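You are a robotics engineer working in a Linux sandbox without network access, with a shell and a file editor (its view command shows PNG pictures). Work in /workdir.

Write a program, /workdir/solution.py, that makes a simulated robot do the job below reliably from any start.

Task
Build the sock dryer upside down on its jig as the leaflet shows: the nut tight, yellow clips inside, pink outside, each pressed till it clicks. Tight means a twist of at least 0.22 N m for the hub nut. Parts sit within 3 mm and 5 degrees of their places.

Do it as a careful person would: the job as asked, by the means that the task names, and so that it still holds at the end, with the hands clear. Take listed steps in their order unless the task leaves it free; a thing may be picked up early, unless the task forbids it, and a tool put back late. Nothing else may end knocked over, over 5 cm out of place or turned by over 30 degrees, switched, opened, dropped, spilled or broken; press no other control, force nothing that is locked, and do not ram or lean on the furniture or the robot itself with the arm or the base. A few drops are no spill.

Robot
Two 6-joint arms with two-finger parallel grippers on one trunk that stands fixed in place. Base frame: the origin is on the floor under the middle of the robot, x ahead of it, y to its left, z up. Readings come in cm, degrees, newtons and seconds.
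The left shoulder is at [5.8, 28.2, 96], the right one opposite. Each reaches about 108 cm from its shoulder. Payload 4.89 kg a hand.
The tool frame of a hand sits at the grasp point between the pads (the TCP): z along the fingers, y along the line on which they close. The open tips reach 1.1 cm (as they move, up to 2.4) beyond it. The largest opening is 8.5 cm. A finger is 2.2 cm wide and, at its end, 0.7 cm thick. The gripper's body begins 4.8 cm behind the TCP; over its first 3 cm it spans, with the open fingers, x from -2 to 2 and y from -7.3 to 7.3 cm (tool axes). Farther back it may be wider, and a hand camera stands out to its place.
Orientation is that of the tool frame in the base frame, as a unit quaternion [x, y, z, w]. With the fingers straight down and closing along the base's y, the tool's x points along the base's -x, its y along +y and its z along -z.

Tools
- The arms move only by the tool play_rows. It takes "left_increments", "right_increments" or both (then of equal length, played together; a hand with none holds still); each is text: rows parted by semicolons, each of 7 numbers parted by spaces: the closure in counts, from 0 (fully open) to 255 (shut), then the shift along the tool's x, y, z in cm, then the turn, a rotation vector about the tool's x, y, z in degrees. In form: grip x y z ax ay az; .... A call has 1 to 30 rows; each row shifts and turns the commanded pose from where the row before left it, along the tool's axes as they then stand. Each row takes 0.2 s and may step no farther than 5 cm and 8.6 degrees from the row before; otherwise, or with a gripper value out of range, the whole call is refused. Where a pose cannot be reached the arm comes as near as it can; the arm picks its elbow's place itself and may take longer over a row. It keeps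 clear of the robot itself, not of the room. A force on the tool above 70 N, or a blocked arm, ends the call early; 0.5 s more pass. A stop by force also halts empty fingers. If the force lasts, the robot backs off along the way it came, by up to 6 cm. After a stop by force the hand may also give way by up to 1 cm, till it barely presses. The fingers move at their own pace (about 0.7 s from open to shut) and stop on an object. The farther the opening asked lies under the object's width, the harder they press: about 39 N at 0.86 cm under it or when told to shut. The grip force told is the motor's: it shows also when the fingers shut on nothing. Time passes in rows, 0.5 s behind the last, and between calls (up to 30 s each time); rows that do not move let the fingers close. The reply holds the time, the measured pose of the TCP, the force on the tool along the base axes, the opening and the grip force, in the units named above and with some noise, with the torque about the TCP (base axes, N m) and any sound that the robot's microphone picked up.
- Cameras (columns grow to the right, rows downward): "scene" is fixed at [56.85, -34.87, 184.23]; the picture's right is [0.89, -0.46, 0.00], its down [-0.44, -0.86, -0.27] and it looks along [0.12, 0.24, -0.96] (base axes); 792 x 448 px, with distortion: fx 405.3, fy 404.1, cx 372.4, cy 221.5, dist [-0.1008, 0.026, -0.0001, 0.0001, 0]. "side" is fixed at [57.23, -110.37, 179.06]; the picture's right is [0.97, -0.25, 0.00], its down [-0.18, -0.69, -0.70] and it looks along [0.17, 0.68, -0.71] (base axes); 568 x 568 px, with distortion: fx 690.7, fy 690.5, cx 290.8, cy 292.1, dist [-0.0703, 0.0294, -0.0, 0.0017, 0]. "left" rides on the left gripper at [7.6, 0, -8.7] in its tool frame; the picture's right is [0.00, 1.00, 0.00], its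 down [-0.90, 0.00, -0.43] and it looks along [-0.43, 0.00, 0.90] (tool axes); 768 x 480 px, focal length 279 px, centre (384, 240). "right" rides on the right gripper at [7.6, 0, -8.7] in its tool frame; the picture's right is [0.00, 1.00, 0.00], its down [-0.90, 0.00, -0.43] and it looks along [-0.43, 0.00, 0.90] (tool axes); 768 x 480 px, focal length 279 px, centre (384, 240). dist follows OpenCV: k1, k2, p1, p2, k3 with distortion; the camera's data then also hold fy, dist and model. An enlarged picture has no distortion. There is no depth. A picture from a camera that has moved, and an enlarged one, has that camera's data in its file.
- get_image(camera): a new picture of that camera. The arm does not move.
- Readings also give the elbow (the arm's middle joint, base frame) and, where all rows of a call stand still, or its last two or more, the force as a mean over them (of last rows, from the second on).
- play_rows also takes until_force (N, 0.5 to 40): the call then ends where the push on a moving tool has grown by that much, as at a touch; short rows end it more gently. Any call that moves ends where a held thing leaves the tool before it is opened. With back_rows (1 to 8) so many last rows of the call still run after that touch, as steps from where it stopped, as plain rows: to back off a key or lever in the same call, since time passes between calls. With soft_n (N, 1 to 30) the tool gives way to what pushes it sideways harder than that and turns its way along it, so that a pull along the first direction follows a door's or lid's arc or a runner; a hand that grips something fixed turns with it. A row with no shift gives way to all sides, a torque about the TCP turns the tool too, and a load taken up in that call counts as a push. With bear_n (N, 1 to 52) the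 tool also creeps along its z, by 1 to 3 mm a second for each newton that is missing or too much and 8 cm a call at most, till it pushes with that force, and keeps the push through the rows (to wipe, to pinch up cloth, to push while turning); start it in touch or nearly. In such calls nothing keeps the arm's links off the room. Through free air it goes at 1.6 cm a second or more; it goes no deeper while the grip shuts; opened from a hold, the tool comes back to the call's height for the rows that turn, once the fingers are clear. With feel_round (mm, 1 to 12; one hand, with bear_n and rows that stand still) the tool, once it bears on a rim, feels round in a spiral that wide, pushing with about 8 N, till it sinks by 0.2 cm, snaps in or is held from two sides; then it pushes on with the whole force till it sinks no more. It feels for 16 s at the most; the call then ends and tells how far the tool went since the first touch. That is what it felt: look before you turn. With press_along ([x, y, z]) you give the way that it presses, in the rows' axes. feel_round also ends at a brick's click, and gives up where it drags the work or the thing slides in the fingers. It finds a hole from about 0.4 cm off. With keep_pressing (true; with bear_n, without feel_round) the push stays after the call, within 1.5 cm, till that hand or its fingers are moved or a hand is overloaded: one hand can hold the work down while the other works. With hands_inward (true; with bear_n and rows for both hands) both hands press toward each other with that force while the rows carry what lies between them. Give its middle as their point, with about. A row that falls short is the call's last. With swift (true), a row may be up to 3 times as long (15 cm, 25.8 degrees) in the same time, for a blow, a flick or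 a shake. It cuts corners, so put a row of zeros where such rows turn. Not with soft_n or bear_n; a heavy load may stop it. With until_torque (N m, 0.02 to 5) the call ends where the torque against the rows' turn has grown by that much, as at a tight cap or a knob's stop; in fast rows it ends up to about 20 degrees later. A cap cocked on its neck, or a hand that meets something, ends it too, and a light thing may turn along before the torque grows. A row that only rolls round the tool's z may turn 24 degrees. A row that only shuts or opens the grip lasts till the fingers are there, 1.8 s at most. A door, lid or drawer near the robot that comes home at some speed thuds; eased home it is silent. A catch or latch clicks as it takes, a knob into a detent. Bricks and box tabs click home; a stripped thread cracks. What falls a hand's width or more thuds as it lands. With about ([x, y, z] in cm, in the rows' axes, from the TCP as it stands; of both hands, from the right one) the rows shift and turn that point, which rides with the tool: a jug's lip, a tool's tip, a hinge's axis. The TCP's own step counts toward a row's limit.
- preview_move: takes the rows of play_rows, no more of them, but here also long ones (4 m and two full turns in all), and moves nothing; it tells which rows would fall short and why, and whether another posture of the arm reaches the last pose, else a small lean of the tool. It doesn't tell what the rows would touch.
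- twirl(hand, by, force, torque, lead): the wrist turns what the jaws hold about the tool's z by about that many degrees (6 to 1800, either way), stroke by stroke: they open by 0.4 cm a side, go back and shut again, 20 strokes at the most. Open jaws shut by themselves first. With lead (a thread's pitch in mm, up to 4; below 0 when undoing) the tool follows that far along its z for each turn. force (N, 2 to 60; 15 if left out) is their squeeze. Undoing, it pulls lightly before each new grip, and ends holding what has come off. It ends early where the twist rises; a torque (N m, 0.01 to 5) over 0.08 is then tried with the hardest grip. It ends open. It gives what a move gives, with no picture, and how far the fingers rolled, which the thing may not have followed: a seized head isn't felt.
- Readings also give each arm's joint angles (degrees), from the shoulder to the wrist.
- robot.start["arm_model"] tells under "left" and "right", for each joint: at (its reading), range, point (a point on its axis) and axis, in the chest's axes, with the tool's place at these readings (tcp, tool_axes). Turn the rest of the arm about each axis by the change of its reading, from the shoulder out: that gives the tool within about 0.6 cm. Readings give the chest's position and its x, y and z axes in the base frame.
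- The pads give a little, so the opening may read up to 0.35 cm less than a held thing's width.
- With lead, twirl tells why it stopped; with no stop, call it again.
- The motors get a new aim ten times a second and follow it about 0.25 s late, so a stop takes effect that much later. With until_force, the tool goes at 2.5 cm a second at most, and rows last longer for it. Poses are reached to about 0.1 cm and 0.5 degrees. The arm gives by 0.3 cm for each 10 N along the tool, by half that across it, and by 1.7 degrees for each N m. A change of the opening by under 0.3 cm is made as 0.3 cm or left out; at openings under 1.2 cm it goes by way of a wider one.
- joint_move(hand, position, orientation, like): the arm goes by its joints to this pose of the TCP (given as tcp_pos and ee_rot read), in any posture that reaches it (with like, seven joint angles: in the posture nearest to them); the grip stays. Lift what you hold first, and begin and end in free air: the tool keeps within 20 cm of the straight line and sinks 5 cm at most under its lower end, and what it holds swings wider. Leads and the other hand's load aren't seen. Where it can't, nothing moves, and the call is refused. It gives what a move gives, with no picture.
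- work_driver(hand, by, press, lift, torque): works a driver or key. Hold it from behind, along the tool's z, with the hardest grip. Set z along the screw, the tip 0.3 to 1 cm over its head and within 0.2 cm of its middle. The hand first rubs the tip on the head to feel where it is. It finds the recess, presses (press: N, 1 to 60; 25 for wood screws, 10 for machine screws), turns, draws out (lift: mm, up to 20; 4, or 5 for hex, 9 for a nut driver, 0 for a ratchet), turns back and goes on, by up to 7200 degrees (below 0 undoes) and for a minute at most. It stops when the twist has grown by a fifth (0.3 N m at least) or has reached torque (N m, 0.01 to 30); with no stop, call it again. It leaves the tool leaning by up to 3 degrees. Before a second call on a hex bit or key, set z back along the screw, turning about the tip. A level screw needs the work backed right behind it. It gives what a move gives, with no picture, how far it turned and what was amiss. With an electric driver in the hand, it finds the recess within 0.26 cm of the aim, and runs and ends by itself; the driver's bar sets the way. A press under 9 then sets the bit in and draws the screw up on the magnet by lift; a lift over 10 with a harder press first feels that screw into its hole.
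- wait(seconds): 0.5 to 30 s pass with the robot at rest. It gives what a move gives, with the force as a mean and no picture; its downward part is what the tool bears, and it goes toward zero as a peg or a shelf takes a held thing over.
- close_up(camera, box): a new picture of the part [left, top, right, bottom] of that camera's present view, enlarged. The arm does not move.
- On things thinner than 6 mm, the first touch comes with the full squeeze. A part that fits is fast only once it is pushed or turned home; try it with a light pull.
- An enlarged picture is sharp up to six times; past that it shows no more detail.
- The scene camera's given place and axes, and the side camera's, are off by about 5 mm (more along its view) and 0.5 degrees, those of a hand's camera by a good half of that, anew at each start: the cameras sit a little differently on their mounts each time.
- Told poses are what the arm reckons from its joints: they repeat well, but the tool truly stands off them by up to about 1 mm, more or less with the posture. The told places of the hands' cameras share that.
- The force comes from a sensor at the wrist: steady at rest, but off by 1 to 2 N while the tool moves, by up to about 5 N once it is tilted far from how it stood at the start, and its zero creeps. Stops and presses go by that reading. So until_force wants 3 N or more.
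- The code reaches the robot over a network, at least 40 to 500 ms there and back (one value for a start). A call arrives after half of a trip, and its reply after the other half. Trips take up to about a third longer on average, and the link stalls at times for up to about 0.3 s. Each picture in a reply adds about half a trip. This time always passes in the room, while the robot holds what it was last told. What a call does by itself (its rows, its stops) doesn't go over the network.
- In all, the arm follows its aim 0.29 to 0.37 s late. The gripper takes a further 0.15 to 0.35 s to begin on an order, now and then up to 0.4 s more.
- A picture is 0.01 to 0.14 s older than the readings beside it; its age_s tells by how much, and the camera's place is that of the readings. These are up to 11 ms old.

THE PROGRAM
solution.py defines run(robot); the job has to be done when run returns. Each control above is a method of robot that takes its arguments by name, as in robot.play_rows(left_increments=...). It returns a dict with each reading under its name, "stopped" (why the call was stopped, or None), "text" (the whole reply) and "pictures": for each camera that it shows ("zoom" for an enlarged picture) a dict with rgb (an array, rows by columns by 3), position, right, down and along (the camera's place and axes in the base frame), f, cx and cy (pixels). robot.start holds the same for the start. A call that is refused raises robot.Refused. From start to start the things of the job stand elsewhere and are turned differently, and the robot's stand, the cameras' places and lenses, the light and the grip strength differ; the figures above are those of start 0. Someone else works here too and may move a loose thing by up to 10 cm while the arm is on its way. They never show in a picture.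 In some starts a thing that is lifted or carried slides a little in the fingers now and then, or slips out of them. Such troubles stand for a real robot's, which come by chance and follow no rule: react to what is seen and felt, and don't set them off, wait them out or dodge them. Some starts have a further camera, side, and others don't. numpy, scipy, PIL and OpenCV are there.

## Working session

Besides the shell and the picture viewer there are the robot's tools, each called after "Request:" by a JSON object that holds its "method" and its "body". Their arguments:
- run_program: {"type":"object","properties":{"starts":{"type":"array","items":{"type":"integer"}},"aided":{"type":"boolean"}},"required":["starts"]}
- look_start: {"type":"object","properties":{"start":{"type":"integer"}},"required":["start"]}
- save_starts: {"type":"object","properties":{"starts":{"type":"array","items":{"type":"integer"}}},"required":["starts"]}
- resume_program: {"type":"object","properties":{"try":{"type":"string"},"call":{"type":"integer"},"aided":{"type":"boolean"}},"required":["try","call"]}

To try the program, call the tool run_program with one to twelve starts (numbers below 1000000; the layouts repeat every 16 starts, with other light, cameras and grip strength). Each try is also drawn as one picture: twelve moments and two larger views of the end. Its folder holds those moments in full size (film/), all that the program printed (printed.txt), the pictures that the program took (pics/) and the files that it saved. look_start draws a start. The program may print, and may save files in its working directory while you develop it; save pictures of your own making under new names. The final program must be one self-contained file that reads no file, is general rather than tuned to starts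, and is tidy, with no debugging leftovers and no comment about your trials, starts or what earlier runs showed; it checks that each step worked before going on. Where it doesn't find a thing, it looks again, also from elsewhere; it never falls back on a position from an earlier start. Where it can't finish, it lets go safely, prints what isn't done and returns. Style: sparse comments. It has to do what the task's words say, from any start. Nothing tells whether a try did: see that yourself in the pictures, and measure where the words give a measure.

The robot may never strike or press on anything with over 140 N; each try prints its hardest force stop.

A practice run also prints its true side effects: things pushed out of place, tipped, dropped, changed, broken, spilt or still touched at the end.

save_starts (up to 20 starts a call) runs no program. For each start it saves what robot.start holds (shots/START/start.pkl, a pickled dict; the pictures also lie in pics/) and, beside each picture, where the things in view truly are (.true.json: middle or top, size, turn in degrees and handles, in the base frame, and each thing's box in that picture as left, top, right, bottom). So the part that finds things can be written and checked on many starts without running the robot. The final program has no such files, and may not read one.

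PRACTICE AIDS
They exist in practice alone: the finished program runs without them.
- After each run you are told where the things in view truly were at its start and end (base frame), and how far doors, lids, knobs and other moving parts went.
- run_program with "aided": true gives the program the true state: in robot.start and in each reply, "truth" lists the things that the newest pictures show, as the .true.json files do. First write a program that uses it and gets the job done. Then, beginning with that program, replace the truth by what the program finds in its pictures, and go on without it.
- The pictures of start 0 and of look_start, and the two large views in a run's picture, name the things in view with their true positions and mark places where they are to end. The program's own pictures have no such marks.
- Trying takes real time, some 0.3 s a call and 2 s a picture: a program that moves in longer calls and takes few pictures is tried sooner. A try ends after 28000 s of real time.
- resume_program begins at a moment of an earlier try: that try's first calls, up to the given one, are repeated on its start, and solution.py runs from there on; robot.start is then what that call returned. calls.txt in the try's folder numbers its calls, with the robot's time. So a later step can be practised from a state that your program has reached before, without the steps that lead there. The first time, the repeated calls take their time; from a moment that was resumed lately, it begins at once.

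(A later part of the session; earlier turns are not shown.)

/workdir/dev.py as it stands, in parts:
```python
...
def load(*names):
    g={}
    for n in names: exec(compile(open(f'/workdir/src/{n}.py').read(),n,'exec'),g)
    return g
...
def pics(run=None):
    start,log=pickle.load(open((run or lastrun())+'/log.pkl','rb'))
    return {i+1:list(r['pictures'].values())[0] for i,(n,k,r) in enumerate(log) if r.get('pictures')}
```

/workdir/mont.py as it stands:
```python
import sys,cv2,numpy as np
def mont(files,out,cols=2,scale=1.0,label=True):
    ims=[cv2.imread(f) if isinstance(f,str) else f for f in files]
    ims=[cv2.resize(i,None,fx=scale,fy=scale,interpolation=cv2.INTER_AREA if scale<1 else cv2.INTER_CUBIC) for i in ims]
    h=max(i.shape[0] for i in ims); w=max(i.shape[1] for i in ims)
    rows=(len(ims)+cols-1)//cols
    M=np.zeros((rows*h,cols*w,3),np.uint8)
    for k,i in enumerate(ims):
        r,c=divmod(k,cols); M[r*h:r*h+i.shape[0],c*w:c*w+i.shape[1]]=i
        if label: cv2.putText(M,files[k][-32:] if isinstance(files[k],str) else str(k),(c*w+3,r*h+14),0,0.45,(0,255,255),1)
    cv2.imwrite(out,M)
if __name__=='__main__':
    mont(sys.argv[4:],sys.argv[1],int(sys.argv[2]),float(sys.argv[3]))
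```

```bash
cd /workdir; awk '/seated/{n++} n>=6' runs/017_start0/log.txt | grep -v "^   #.*\(get_image\|close_up\)" | grep -v "^   #" | cut -c1-170 | head -90
```

```text
seated [-0.025  0.045 -0.017] [-0.001 -0.011  0.17 ]
checkpoint 137
locate nut [(array([107.935,  24.789]), 0, [0.76, 0.0, 0.0, 0.0])]
plan nut 7.675 left (array([-0.812,  0.218,  3.076]), array([-0.837,  0.224, -0.5  ]), array([ 0.483, -0.129, -0.866]), array([85.023, 36.527, 74.01 ]), None)
measure nut [ 0.004  0.013  0.028 -0.007  0.005 -0.279] 0.856 90 T:est-true [-0.16  0.    0.04] yaw 11.6 tilt 0.0/0
measure nut [-0.015  0.017  0.005 -0.002  0.012  0.316] 0.829 76 T:est-true [-0.18  0.02  0.04] yaw 11.9 tilt 0.0/0
held nut [ 0.034 -0.013 -0.001  0.05   0.131 -0.   ] 0.725 69 T:est-true [-0.17  0.02  0.04] yaw 12.0 tilt 0.2/0
checkpoint 151
locate nut [(array([84.866, 36.508]), 1, [0.92, 0.0, 0.0, 0.0])]
plan nut 4.219 left (array([0.   , 0.   , 2.832]), array([ 0.5  , -0.866,  0.   ]), array([ 0.,  0., -1.]), array([78.133, -8.991, 76.804]), 0)
measure nut [-0.015  0.068  0.01   0.002 -0.001 -0.334] 0.466 88 T:est-true [-0.25  0.08  0.02] yaw -81.5 tilt 0.0/0
measure nut [ 0.066 -0.032  0.007  0.    -0.    -0.081] 0.629 70 T:est-true [-0.18  0.04  0.03] yaw -81.5 tilt 0.0/0
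held nut [ 0.055 -0.106  0.025  0.061  0.18   0.   ] 0.812 64 T:est-true [-0.14 -0.01  0.05] yaw -82.6 tilt 0.3/0
held nut [-0.002 -0.006  0.016 -0.179 -0.073 -0.   ] 0.797 64 T:est-true [-0.15 -0.01  0.07] yaw -81.9 tilt 0.1/0
off [ 0.026 -0.02   1.313]
checkpoint 169
nut [-0.058  0.024 -0.245  0.013  0.178 -0.   ] 0.953 [-0.058  0.024  1.068] T:est-true [-0.12  0.03  0.07] yaw -12.9 tilt 0.2/0
checkpoint 176
nut [-0.01   0.058 -0.002  0.003  0.225 -0.   ] 0.966 [-0.01   0.058  0.666] T:est-true [-0.17 -0.03  0.07] yaw -12.9 tilt 0.2/0
checkpoint 183
nut [-0.031  0.     0.013  0.002  0.154  0.   ] 0.932 [-0.031 -0.     0.279] T:est-true [-0.09  0.01  0.08] yaw -12.9 tilt 0.1/0
tight 0.56
checkpoint 194
jig [ 0.017  0.013 -0.002 -0.004  0.007 -0.033] [1.0, 0.0, 0.0, 0.0]
swing 30 [-0.02   0.006 -0.002 -0.     0.004  0.69 ] 0.646 209 T:est-true [ 0.1   0.12 -0.  ] yaw -0.3 tilt 0.0/0
swing 90 [-0.01  -0.032 -0.002 -0.001  0.005  2.277] 0.483 232 T:est-true [ 0.11  0.04 -0.  ] yaw -0.7 tilt 0.0/0
swing 150 [-0.035 -0.084 -0.002  0.     0.006 -0.221] 0.655 226 T:est-true [ 0.1   0.13 -0.  ] yaw -0.2 tilt 0.0/0
swing -150 [-0.053 -0.052 -0.001  0.001 -0.    -1.081] 0.611 126 T:est-true [0.07 0.03 0.  ] yaw -0.1 tilt 0.0/0
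swing -90 [-0.055  0.043 -0.005  0.     0.009 -0.921] 0.549 226 T:est-true [ 0.07  0.01 -0.  ] yaw 0.1 tilt 0.0/0
swing -30 [-0.033  0.054 -0.004  0.001  0.007  1.084] 0.534 232 T:est-true [ 0.11  0.13 -0.  ] yaw 0.1 tilt 0.0/0
jig [ 0.014  0.087  0.019  0.005  0.001 -0.056] [1.0, 0.0, 0.0, 0.0]
swing 90 [-0.021 -0.018 -0.001 -0.     0.007  2.522] 0.717 198 T:est-true [0.07 0.1  0.02] yaw -0.5 tilt 0.0/0
aim -0.756
jig [ 0.035  0.043  0.019  0.004  0.001 -0.032] [1.0, 0.0, 0.0, 0.0]
swing 90 [-0.004 -0.053 -0.     0.001  0.005 -0.858] 0.722 198 T:est-true [0.1  0.08 0.02] yaw 0.1 tilt 0.0/0
aim -0.07
jig [ 0.037  0.067  0.008 -0.     0.002 -0.053] [1.0, 0.0, 0.0, 0.0]
swing 90 [-0.061 -0.1   -0.005  0.002  0.01  -0.487] 0.732 198 T:est-true [0.11 0.15 0.01] yaw -0.5 tilt 0.0/0
jig [-0.013  0.008  0.012 -0.003  0.002  0.071] [0.81, 0.0, 0.0, 0.0]
swing -150 [-0.091  0.028 -0.004 -0.001  0.005 -0.355] 0.753 198 T:est-true [-0.04  0.09  0.01] yaw -0.2 tilt 0.0/0
jig [-0.002 -0.048  0.022 -0.006  0.003 -0.01 ] [0.98, 0.0, 0.0, 0.0]
swing -90 [ 0.018  0.141  0.002 -0.003 -0.001 -0.265] 0.631 198 T:est-true [ 0.03 -0.02  0.03] yaw -0.2 tilt 0.0/0
jig [ 0.053 -0.016  0.018 -0.003 -0.002 -0.032] [1.0, 0.0, 0.0, 0.0]
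swing -30 [ 0.056  0.043  0.006 -0.001 -0.001  1.544] 0.758 198 T:est-true [0.05 0.09 0.03] yaw -0.5 tilt 0.0/0
aim -0.463
jig [ 0.061 -0.012  0.023 -0.007 -0.005 -0.033] [1.0, 0.0, 0.0, 0.0]
swing -30 [ 0.027  0.034  0.001 -0.001  0.005 -0.172] 0.742 198 T:est-true [0.13 0.03 0.03] yaw -0.2 tilt 0.0/0
plan yellow 2.789 right (array([0. , 0. , 5.8]), array([-0.966,  0.   , -0.259]), array([ 0.259,  0.   , -0.966]), array([ 86.234, -13.547,  76.004]), -30)
measure yellow [-0.172 -0.094 -0.004  0.184  0.263  0.349] 0.895 76 T:est-true [ 0.03  0.11 -0.  ] yaw 0.1 tilt 0.3/0
measure yellow [ 0.018 -0.02  -0.002 -0.119 -0.612 -0.157] 1.0 77 T:est-true [ 0.05  0.09 -0.01] yaw -0.0 tilt 0.4/0
held yellow [ 0.051  0.031  0.005  0.304 -1.123  0.173] 1.0 27 T:est-true [ 0.12  0.12 -0.06] yaw -0.1 tilt 1.1/1
base [ 0.063  0.048  0.006 -0.     0.002 -0.094] [0.86, 0.0, 0.93] 149
off [0.004 0.02  1.208]
off [0.002 0.043 0.799]
off [-0.005  0.014  0.099]
pressed [-4.1 -0.8 14.1] 0.12 heard: snap
measure yellow [ 0.034  0.038 -0.013 -0.017 -0.466  0.363] 1.0 75 T:est-true [ 0.14  0.09 -0.  ] yaw 0.1 tilt 0.5/0
checkpoint 247
plan yellow 2.942 left (array([0. , 0. , 5.8]), array([-0.985,  0.   , -0.174]), array([ 0.174,  0.   , -0.985]), array([86.004, -4.325, 76.005]), 30)
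measure yellow [-0.175  0.091 -0.014  0.257 -0.797  0.398] 1.0 75 T:est-true [-0.15  0.03 -0.01] yaw 0.2 tilt 0.8/0
measure yellow [ 0.046 -0.014  0.002 -0.045 -0.31  -0.068] 1.0 76 T:est-true [-0.14  0.05 -0.01] yaw 0.1 tilt 1.1/0
held yellow [-0.015  0.006 -0.014 -0.142  0.928 -0.153] 1.0 20 T:est-true [-0.03  0.08 -0.1 ] yaw -0.4 tilt 1.0/1
base [-0.007 -0.034  0.003 -0.     0.001  0.406] [0.84, 0.0, 1.0] 138
off [ 0.037 -0.022  1.239]
off [0.077 0.018 0.659]
off [ 0.093 -0.091  0.001]
pressed [ 7.3  7.5 14.8] 0.1 heard: snap
measure yellow [-0.055 -0.124 -0.014  0.134 -0.54   0.545] 1.0 75 T:est-true [-0.09 -0.02 -0.01] yaw -0.2 tilt 0.6/0
checkpoint 267
plan yellow 1.568 left (array([0. , 0. , 5.8]), array([ 0.985, -0.   , -0.174]), array([-0.174,  0.   , -0.985]), array([78.169,  0.159, 76.005]), 90)
measure yellow [-0.356  0.121  0.006  0.118  0.503  0.352] 1.0 75 T:est-true [-0.17 -0.06  0.01] yaw 0.1 tilt 0.5/0
measure yellow [ 0.051 -0.028  0.024 -0.042 -0.517  0.15 ] 1.0 74 T:est-true [-0.14 -0.04  0.03] yaw 0.3 tilt 0.1/0
held yellow [ 0.031 -0.004 -0.011 -0.244 -0.495  0.197] 0.957 23 T:est-true [-0.09 -0.03  0.03] yaw -0.0 tilt 0.2/0
base [-0.134  0.01   0.008 -0.    -0.002  0.074] [1.0, 0.28, 0.81] 142
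off [-0.029 -0.009  1.248]
off [0.056 0.039 0.798]
off [ 0.34  -0.034  0.088]
pressed [-1.3  2.3 22.4] 0.1 heard: snap
measure yellow [-0.089 -0.169 -0.008  0.167  0.393  0.793] 0.959 74 T:est-true [-0.16 -0.04  0.01] yaw 0.5 tilt 0.4/0
checkpoint 287
plan yellow 3.397 left (array([0. , 0. , 5.8]), array([-0.966,  0.   , -0.259]), array([ 0.259,  0.   , -0.966]), array([ 78.123, -18.14 ,  76.003]), -90)
measure yellow [-0.18   0.116 -0.014  0.216 -0.799  0.297] 1.0 74 T:est-true [-0.16  0.02 -0.01] yaw 0.1 tilt 0.8/0
measure yellow [-0.027 -0.032  0.006  0.002  0.322  0.246] 0.974 76 T:est-true [-0.12  0.01 -0.01] yaw 0.3 tilt 0.5/0
held yellow [-0.052  0.009  0.001 -0.022 -0.419 -0.042] 1.0 26 T:est-true [-0.12 -0.01 -0.04] yaw -0.3 tilt 0.9/0
base [0.085 0.216 0.006 0.    0.    1.139] [0.9, 0.0, 1.0] 185
off [-0.026 -0.027  1.281]
off [0.037 0.052 0.82 ]
off [-0.049  0.053  0.09 ]
pressed [-3.2  2.3 27.1] 0.11 heard: snap
measure yellow [ 0.015 -0.145 -0.003 -0.108 -0.653  0.388] 1.0 74 T:est-true [-0.1  -0.01  0.01] yaw 0.4 tilt 0.7/0
```

```bash
cd /workdir && awk '/checkpoint 267/{n=1} /checkpoint 287/{n=0} n' runs/017_start0/log.txt | cut -c1-190 | tail -19; echo; tail -12 runs/017_start0/log.txt | cut -c1-250; echo; grep "^swing\|^aim\|^pressed\|^tight\|^base\|TROU" runs/017_start9/log.txt | cut -c1-150
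```

```text
   #276 get_image left
   #277 close_up left
held yellow [ 0.031 -0.004 -0.011 -0.244 -0.495  0.197] 0.957 23 T:est-true [-0.09 -0.03  0.03] yaw -0.0 tilt 0.2/0
base [-0.134  0.01   0.008 -0.    -0.002  0.074] [1.0, 0.28, 0.81] 142
   #278 play_ l t 659.7 [78.26, 0.1, 83.31] F [0.0, -2.2, 0.1] M [0.33, 0.01, 0.01] w 1.2 38.2  
   #279 play_ l t 661.0 [78.15, 0.05, 83.05] F [-0.1, -2.1, -0.1] M [0.33, 0.0, 0.02] w 1.2 38.6  
off [-0.029 -0.009  1.248]
   #280 play_ l t 662.9 [78.21, 0.09, 82.6] F [-0.2, -1.6, -0.1] M [0.24, -0.02, -0.02] w 1.2 39.2 {'until_force': 6} ["stopped in row 6 (left hand): the force on the tool changed by as much
off [0.056 0.039 0.798]
   #281 play_ l t 680.8 [78.46, -0.04, 81.89] F [0.4, 0.4, 9.1] M [0.48, -0.07, 0.03] w 1.2 39.1 {'bear_n': 8, 'feel_round': 4, 'press_along': [0.193, 0.003, 0.981]} ['the left tool went sin
off [ 0.34  -0.034  0.088]
   #282 play_ l t 682.1 [78.44, -0.03, 81.87] F [-0.7, 1.3, 17.8] M [0.56, -0.07, 0.04] w 1.2 38.9  
   #283 play_ l t 683.4 [78.47, -0.01, 81.79] F [-1.4, 0.2, 22.3] M [0.54, 0.09, 0.03] w 1.2 39.0  ['heard: snap']
pressed [-1.3  2.3 22.4] 0.1 heard: snap
   #284 play_ l t 684.7 [78.43, -0.0, 81.79] F [2.0, -1.8, 2.4] M [0.42, -0.16, 0.1] w 1.2 39.1  
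   #285 play_ l t 686.4 [78.27, -0.02, 81.65] F [-0.5, -2.0, 0.0] M [0.32, -0.05, 0.01] w 2.75 0.1  
   #286 play_ l t 688.2 [78.3, -0.06, 86.47] F [-0.5, -1.7, -0.2] M [0.26, -0.05, 0.01] w 2.75 0.1  
   #287 close_up left
measure yellow [-0.089 -0.169 -0.008  0.167  0.393  0.793] 0.959 74 T:est-true [-0.16 -0.04  0.01] yaw 0.5 tilt 0.4/0

   #333 play_ l t 769.1 [85.48, 28.38, 85.11] F [-0.6, -1.1, 1.0] M [0.15, -0.04, -0.02] w 2.75 0.1  
   #334 close_up left
measure yellow [-0.216  0.148 -0.007  0.3   -0.674  0.509] 1.0 75 T:est-true [-0.16 -0.01 -0.01] yaw 0.3 tilt 0.7/0
   #335 play_ l t 770.6 [85.57, 27.97, 84.77] F [-0.3, -0.5, 0.7] M [0.08, -0.02, -0.03] w 2.75 0.0  
   #336 play_ l t 773.3 [85.45, 27.95, 80.36] F [-0.2, -1.3, 0.5] M [0.22, 0.03, 0.01] w 2.75 0.0 {'until_force': 5} 
   #337 close_up left
measure yellow [ 0.048 -0.023  0.012 -0.082 -0.267 -0.159] 1.0 76 T:est-true [-0.14  0.02  0.01] yaw 0.1 tilt 1.0/0
   #338 play_ l t 775.4 [85.48, 27.95, 80.36] F [1.3, -0.8, 0.7] M [0.17, -0.04, 0.01] w 1.2 39.1  
   #339 play_ l t 776.6 [85.49, 27.93, 81.86] F [-0.6, -1.0, 0.0] M [0.19, -0.05, -0.04] w 1.2 38.9  
   #340 play_ l t 779.7 [81.61, 17.53, 88.75] F [-0.4, -1.1, 0.7] M [0.16, -0.02, -0.02] w 0.0 31.4  ['stopped in row 11 (left hand): the held thing left the tool; the commanded pose is now the measured one']
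TROUBLE the left hand was stopped on its way
   #341 wait r t 780.9 [39.92, -37.92, 103.99] F [0.1, -0.3, 1.0] M [0.04, 0.0, -0.01] w 2.75 0.1 {'seconds': 0.5} 

tight 0.46
swing 30 [-0.028  0.026 -0.004 -0.001  0.006  0.581] 0.725 204 T:est-true [-0.06 -0.05 -0.02] yaw -0.3 tilt 0.0/0
swing 90 [-0.013 -0.005 -0.002 -0.001  0.003 -0.04 ] 0.513 232 T:est-true [-0.11 -0.04 -0.01] yaw 0.0 tilt 0.0/0
swing 150 [-0.014 -0.084 -0.002  0.     0.007 -0.016] 0.659 223 T:est-true [-0.08 -0.07 -0.01] yaw 0.1 tilt 0.0/0
swing -150 [-0.002 -0.056  0.001  0.001 -0.001 -1.547] 0.585 123 T:est-true [-0.13 -0.03 -0.01] yaw -0.5 tilt 0.0/0
swing -90 [-0.106 -0.038 -0.01   0.002  0.012 -1.268] 0.531 226 T:est-true [-0.08 -0.02 -0.02] yaw -0.2 tilt 0.0/0
swing -30 [-0.045  0.017 -0.006  0.002  0.008 -0.575] 0.509 232 T:est-true [-0.04 -0.03 -0.02] yaw -0.5 tilt 0.0/0
swing -150 [-0.008 -0.069 -0.001  0.001  0.006 -1.263] 0.773 198 T:est-true [-0.15 -0.01 -0.  ] yaw -0.2 tilt 0.0/0
aim 0.379
swing -150 [ 0.049 -0.006  0.007  0.    -0.005  0.281] 0.773 198 T:est-true [-0.18 -0.05 -0.  ] yaw 0.3 tilt 0.0/0
swing -90 [-0.033 -0.052 -0.001  0.001  0.003 -0.172] 0.768 198 T:est-true [-0.08 -0.08 -0.02] yaw -0.1 tilt 0.0/0
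base [-0.095  0.103  0.004  0.     0.001  1.04 ] [0.85, 0.0, 0.92] 160
pressed [-1.3 -0.6 22.8] 0.11 heard: snap
base [-0.103  0.12  -0.002 -0.     0.002  0.593] [0.88, 0.0, 0.97] 162
pressed [-1.4  0.6 13.6] 0.11 heard: snap
base [ 0.007 -0.046 -0.     0.001 -0.001  0.51 ] [0.71, 0.0, 0.0] 91
base [-0.04  -0.117  0.001  0.     0.001 -0.326] [0.85, 0.0, 0.94] 170
pressed [-2.2 -1.2 20.1] 0.14 heard: snap
base [-0.164  0.13   0.009  0.    -0.003  0.444] [1.0, 0.0, 0.76] 144
pressed [-3.9  1.1 28.8] 0.11 heard: snap
base [-0.069 -0.112  0.007  0.    -0.004 -0.458] [1.0, 0.33, 1.0] 140
pressed [-1.9  2.1 27.5] 0.13 heard: snap
base [-0.074  0.164  0.011 -0.    -0.001  0.926] [1.0, 0.72, 0.74] 141
pressed [-3.7  2.4 24.8] 0.16 heard: snap
base [-0.119  0.197 -0.001 -0.     0.001  1.046] [1.0, 0.0, 1.0] 96
pressed [-3.  -0.8 21.6] 0.13 heard: snap
base [-0.124  0.278 -0.    -0.     0.001  1.091] [0.98, 0.0, 0.96] 75
pressed [-2.6 -0.5 25.7] 0.14 heard: snap
base [-0.074 -0.35   0.002  0.001  0.001 -1.228] [0.95, 0.0, 0.95] 100
pressed [-2.6 -3.7 15.8] 0.12 heard: snap
base [ 0.    -0.024  0.003  0.     0.002 -0.029] [0.99, 0.0, 1.0] 85
pressed [-1.8 -2.4 14. ] 0.1 heard: snap
base [-0.059 -0.269  0.     0.     0.002 -0.247] [1.0, 1.0, 0.32] 84
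pressed [-4.2 -1.3 11.2] 0.12 heard: snap
base [-0.118  0.178  0.001 -0.     0.001  1.009] [0.97, 0.0, 0.82] 90
pressed [-3.3 -0.9 22.7] 0.13 heard: snap
swing 30 [-0.001  0.032  0.    -0.001 -0.     2.231] 0.438 89 T:est-true [-0.02  0.01  0.  ] yaw 0.3 tilt 0.0/0
swing 90 [ 0.007  0.039 -0.001 -0.002  0.001  0.765] 0.333 138 T:est-true [-0.02 -0.03  0.  ] yaw -0.2 tilt 0.0/0
```

View /workdir/runs/017_start9/film.png

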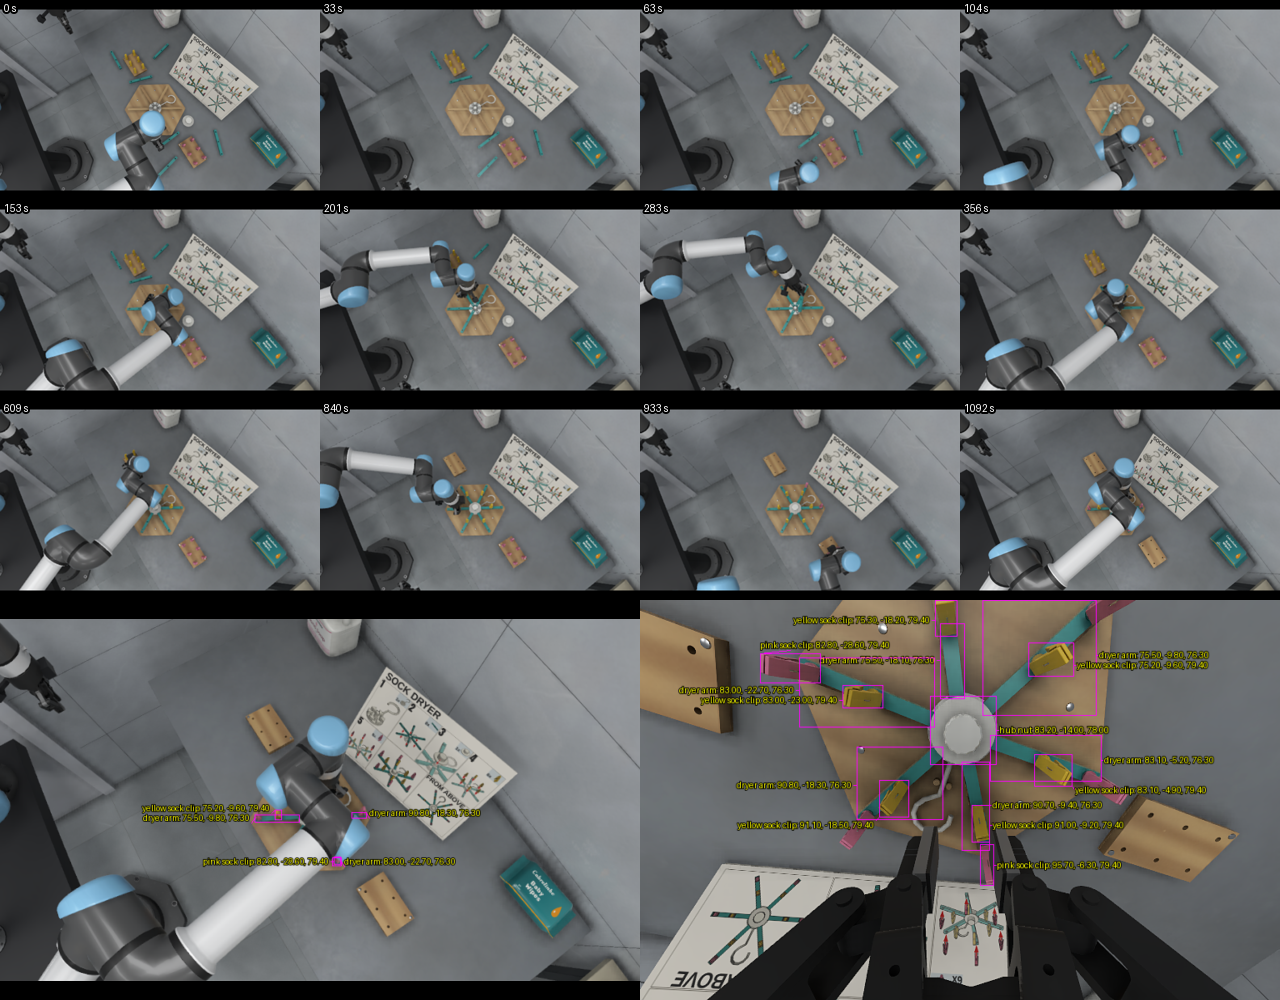

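```bash
cd /workdir && cat > ty.py <<'F'
import pickle,sys,numpy as np
start,log=pickle.load(open(sys.argv[1]+'/log.pkl','rb'))
hub=None;last={}
SP=(30,90,150,-150,-90,-30)
for i,(n,k,r) in enumerate(log):
    tr=r.get('truth')
    if not tr or not r.get('pictures'): continue
    th=tr['things'] if isinstance(tr,dict) else tr
    cur=dict(last)
    for x in th:
        if 'arm' in x['name'] and abs(x['centre'][2]-76.3)<.06:
            sp=min(SP,key=lambda s:abs((x['yaw']-s+180)%360-180));cur[sp]=round((x['yaw']-sp+180)%360-180,1)
    if cur!=last and len(cur)==6:
        pr=[q for _,_,q in log[:i+1] if 't' in q][-1]
        print(i+1,pr['t'],[cur[s] for s in SP],[np.round(pr[h+'_tcp_pos']).tolist() for h in('left','right') if pr[h+'_tcp_pos'][2]<100])
    last=cur
F
python3 ty.py runs/017_start9; grep -n "checkpoint" runs/017_start9/log.txt | awk '{printf $2" "}'; grep -c feel_round runs/017_start9/log.txt;  grep "^off" runs/017_start9/log.txt | tail -42 | tr '\n' ' '
```

```text
140 298.1 [0.0, 0.0, 0.0, 0.0, 0.0, 0.0] [[83.0, -19.0, 81.0]]
161 363.9 [1.0, 1.0, 0.0, 0.0, 0.0, 0.0] [[83.0, -14.0, 83.0]]
168 423.7 [1.0, 1.0, 0.0, -1.0, 0.0, 0.0] [[83.0, -14.0, 83.0]]
175 483.9 [1.0, 0.0, 0.0, -1.0, -1.0, 0.0] [[83.0, -14.0, 83.0]]
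197 552.1 [2.0, 1.0, 1.0, 0.0, 0.0, 1.0] [[73.0, -20.0, 81.0]]
219 595.5 [1.0, 1.0, 1.0, 0.0, 0.0, 0.0] [[91.0, -18.0, 86.0]]
238 629.8 [1.0, 1.0, 1.0, 0.0, -1.0, 0.0] [[91.0, -9.0, 87.0]]
277 712.2 [1.0, 1.0, 1.0, 0.0, -2.0, 0.0] [[83.0, -23.0, 86.0]]
301 762.0 [2.0, 0.0, 1.0, 0.0, -1.0, 0.0] [[83.0, -5.0, 86.0]]
323 804.2 [2.0, 1.0, 1.0, 0.0, -1.0, 1.0] [[75.0, -18.0, 86.0]]
365 884.9 [2.0, 0.0, 1.0, 0.0, -1.0, 0.0] [[96.0, -21.0, 86.0]]
406 966.5 [1.0, 0.0, 0.0, -1.0, -2.0, 0.0] [[83.0, -28.0, 86.0]]
425 1003.8 [1.0, 0.0, 1.0, -1.0, -2.0, 0.0] [[83.0, 1.0, 86.0]]
444 1047.2 [2.0, 1.0, 1.0, -3.0, -2.0, 1.0] [[70.0, -21.0, 87.0]]
465 1085.2 [2.0, 1.0, 2.0, -3.0, -2.0, 1.0] [[70.0, -7.0, 87.0]]
20 39 58 77 98 119 140 159 166 173 186 219 238 256 277 301 323 344 365 386 406 425 444 465 6
off [-0.029 -0.006 -0.006] off [ 0.014 -0.002  1.406] off [ 0.033 -0.004  0.004] off [-0.034  0.007  1.387] off [ 0.021 -0.061  0.069] off [0.089 0.016 1.345] off [-0.018  0.032  0.006] off [-0.041 -0.028  1.388] off [-0.006 -0.04  -0.087] off [0.018 0.03  1.296] off [ 0.004 -0.032  1.228] off [0.048 0.007 0.079] off [-0.019  0.028  1.198] off [0.075 0.011 0.098] off [-0.035  0.004  1.148] off [-0.083  0.022  0.968] off [-0.127 -0.012  0.018] off [-0.004 -0.038  1.268] off [-0.014  0.078  0.118] off [0.013 0.08  1.234] off [-0.063  0.006  0.774] off [0.075 0.024 0.094] off [-0.039 -0.014  1.25 ] off [-0.039 -0.024  0.8  ] off [-0.014 -0.119  0.12 ] off [-0.077 -0.061  1.282] off [ 0.022 -0.01   0.132] off [ 0.075 -0.041  1.289] off [-0.015  0.036  0.139] off [0.088 0.048 1.327] off [ 0.062 -0.059  0.157] off [0.011 0.027 1.239] off [0.033 0.06  0.829] off [-0.085  0.257  0.16 ] off [ 0.067 -0.039  1.31 ] off [ 0.051 -0.044  0.1  ] off [0.077 0.083 1.269] off [0.073 0.049 0.829] off [0.08  0.455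 0.131] off [0.025 0.018 1.287] off [ 0.045 -0.002  0.907] off [ 0.01  -0.078  0.157] 
```

```bash
cd /workdir && python3 - <<'F'
from dev import *
from mont import mont
P=pics('runs/017_start0');Q=pics('runs/017_start9')
z=[k for k in P if k-1 in P and k>230];y=[k for k in Q if k-1 in Q and k>340];print(z,y)
ims=[P[z[0]],P[z[2]],P[z[2]-1],Q[y[0]],Q[y[2]],Q[y[-1]-1]]
mont([np.ascontiguousarray(p['rgb'][...,::-1]) for p in ims],'v/a.png',3,.7,label=False)
F
grep -h "^held" runs/017_start*/log.txt | cut -c1-140 | grep -v "held arm\|nut"
```

```text
[237, 258, 277, 298, 320] [355, 375, 396, 416, 435, 454]
held yellow [ 0.051  0.031  0.005  0.304 -1.123  0.173] 1.0 27 T:est-true [ 0.12  0.12 -0.06] yaw -0.1 tilt 1.1/1
held yellow [-0.015  0.006 -0.014 -0.142  0.928 -0.153] 1.0 20 T:est-true [-0.03  0.08 -0.1 ] yaw -0.4 tilt 1.0/1
held yellow [ 0.031 -0.004 -0.011 -0.244 -0.495  0.197] 0.957 23 T:est-true [-0.09 -0.03  0.03] yaw -0.0 tilt 0.2/0
held yellow [-0.052  0.009  0.001 -0.022 -0.419 -0.042] 1.0 26 T:est-true [-0.12 -0.01 -0.04] yaw -0.3 tilt 0.9/0
held yellow [ 0.026 -0.011 -0.018 -0.131 -0.089  0.066] 1.0 23 T:est-true [-0.14  0.    0.  ] yaw 0.7 tilt 0.4/0
held yellow [-0.027  0.003 -0.022  0.059 -0.08   0.038] 1.0 34 T:est-true [-0.08 -0.03  0.01] yaw 0.4 tilt 0.1/1
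held yellow [-0.016 -0.003 -0.014 -0.147 -0.525 -0.056] 1.0 49 T:est-true [-0.1  -0.04  0.03] yaw -0.2 tilt 0.7/1
held yellow [-0.014 -0.006 -0.     0.118 -0.535 -0.1  ] 1.0 23 T:est-true [ 0.07 -0.07  0.08] yaw -0.2 tilt 0.3/0
held yellow [-0.034  0.009 -0.003 -0.098 -0.41  -0.135] 1.0 33 T:est-true [-0.12  0.05  0.04] yaw -0.2 tilt 0.5/1
held yellow [ 0.019  0.014 -0.004  0.156 -0.014  0.084] 1.0 23 T:est-true [ 0.07 -0.04  0.07] yaw 0.5 tilt 0.6/0
held yellow [ 0.02   0.014 -0.008  0.019 -0.099 -0.027] 0.957 23 T:est-true [ 0.09 -0.    0.01] yaw 0.1 tilt 0.2/1
held yellow [ 0.005  0.016  0.     0.154 -0.218  0.101] 1.0 21 T:est-true [-0.01  0.01 -0.  ] yaw -0.5 tilt 0.3/1
held pink [-0.012 -0.003  0.011 -0.183 -0.445 -0.151] 1.0 22 T:est-true [10.96 18.42  3.35] yaw 59.3 tilt 0.6/0
held pink [-0.041  0.001  0.008 -0.192 -1.204 -0.149] 1.0 28 T:est-true [-0.13 -0.09 -0.01] yaw 0.7 tilt 1.1/0
held pink [-0.011  0.016  0.011 -0.11   0.482 -0.143] 1.0 22 T:est-true [-0.1  -0.04  0.01] yaw 0.1 tilt 0.6/1
held pink [-0.031  0.012  0.007 -0.112 -0.657 -0.112] 0.958 24 T:est-true [-12.93   7.13   1.96] yaw 59.3 tilt 0.4/0
held pink [ 0.037 -0.012  0.006 -0.101  0.144  0.069] 1.0 26 T:est-true [-0.06  0.04 -0.03] yaw 0.0 tilt 0.6/1
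held pink [-0.025  0.01   0.009 -0.011 -0.621 -0.014] 1.0 26 T:est-true [-0.11 14.23  1.85] yaw -61.2 tilt 0.5/0
```

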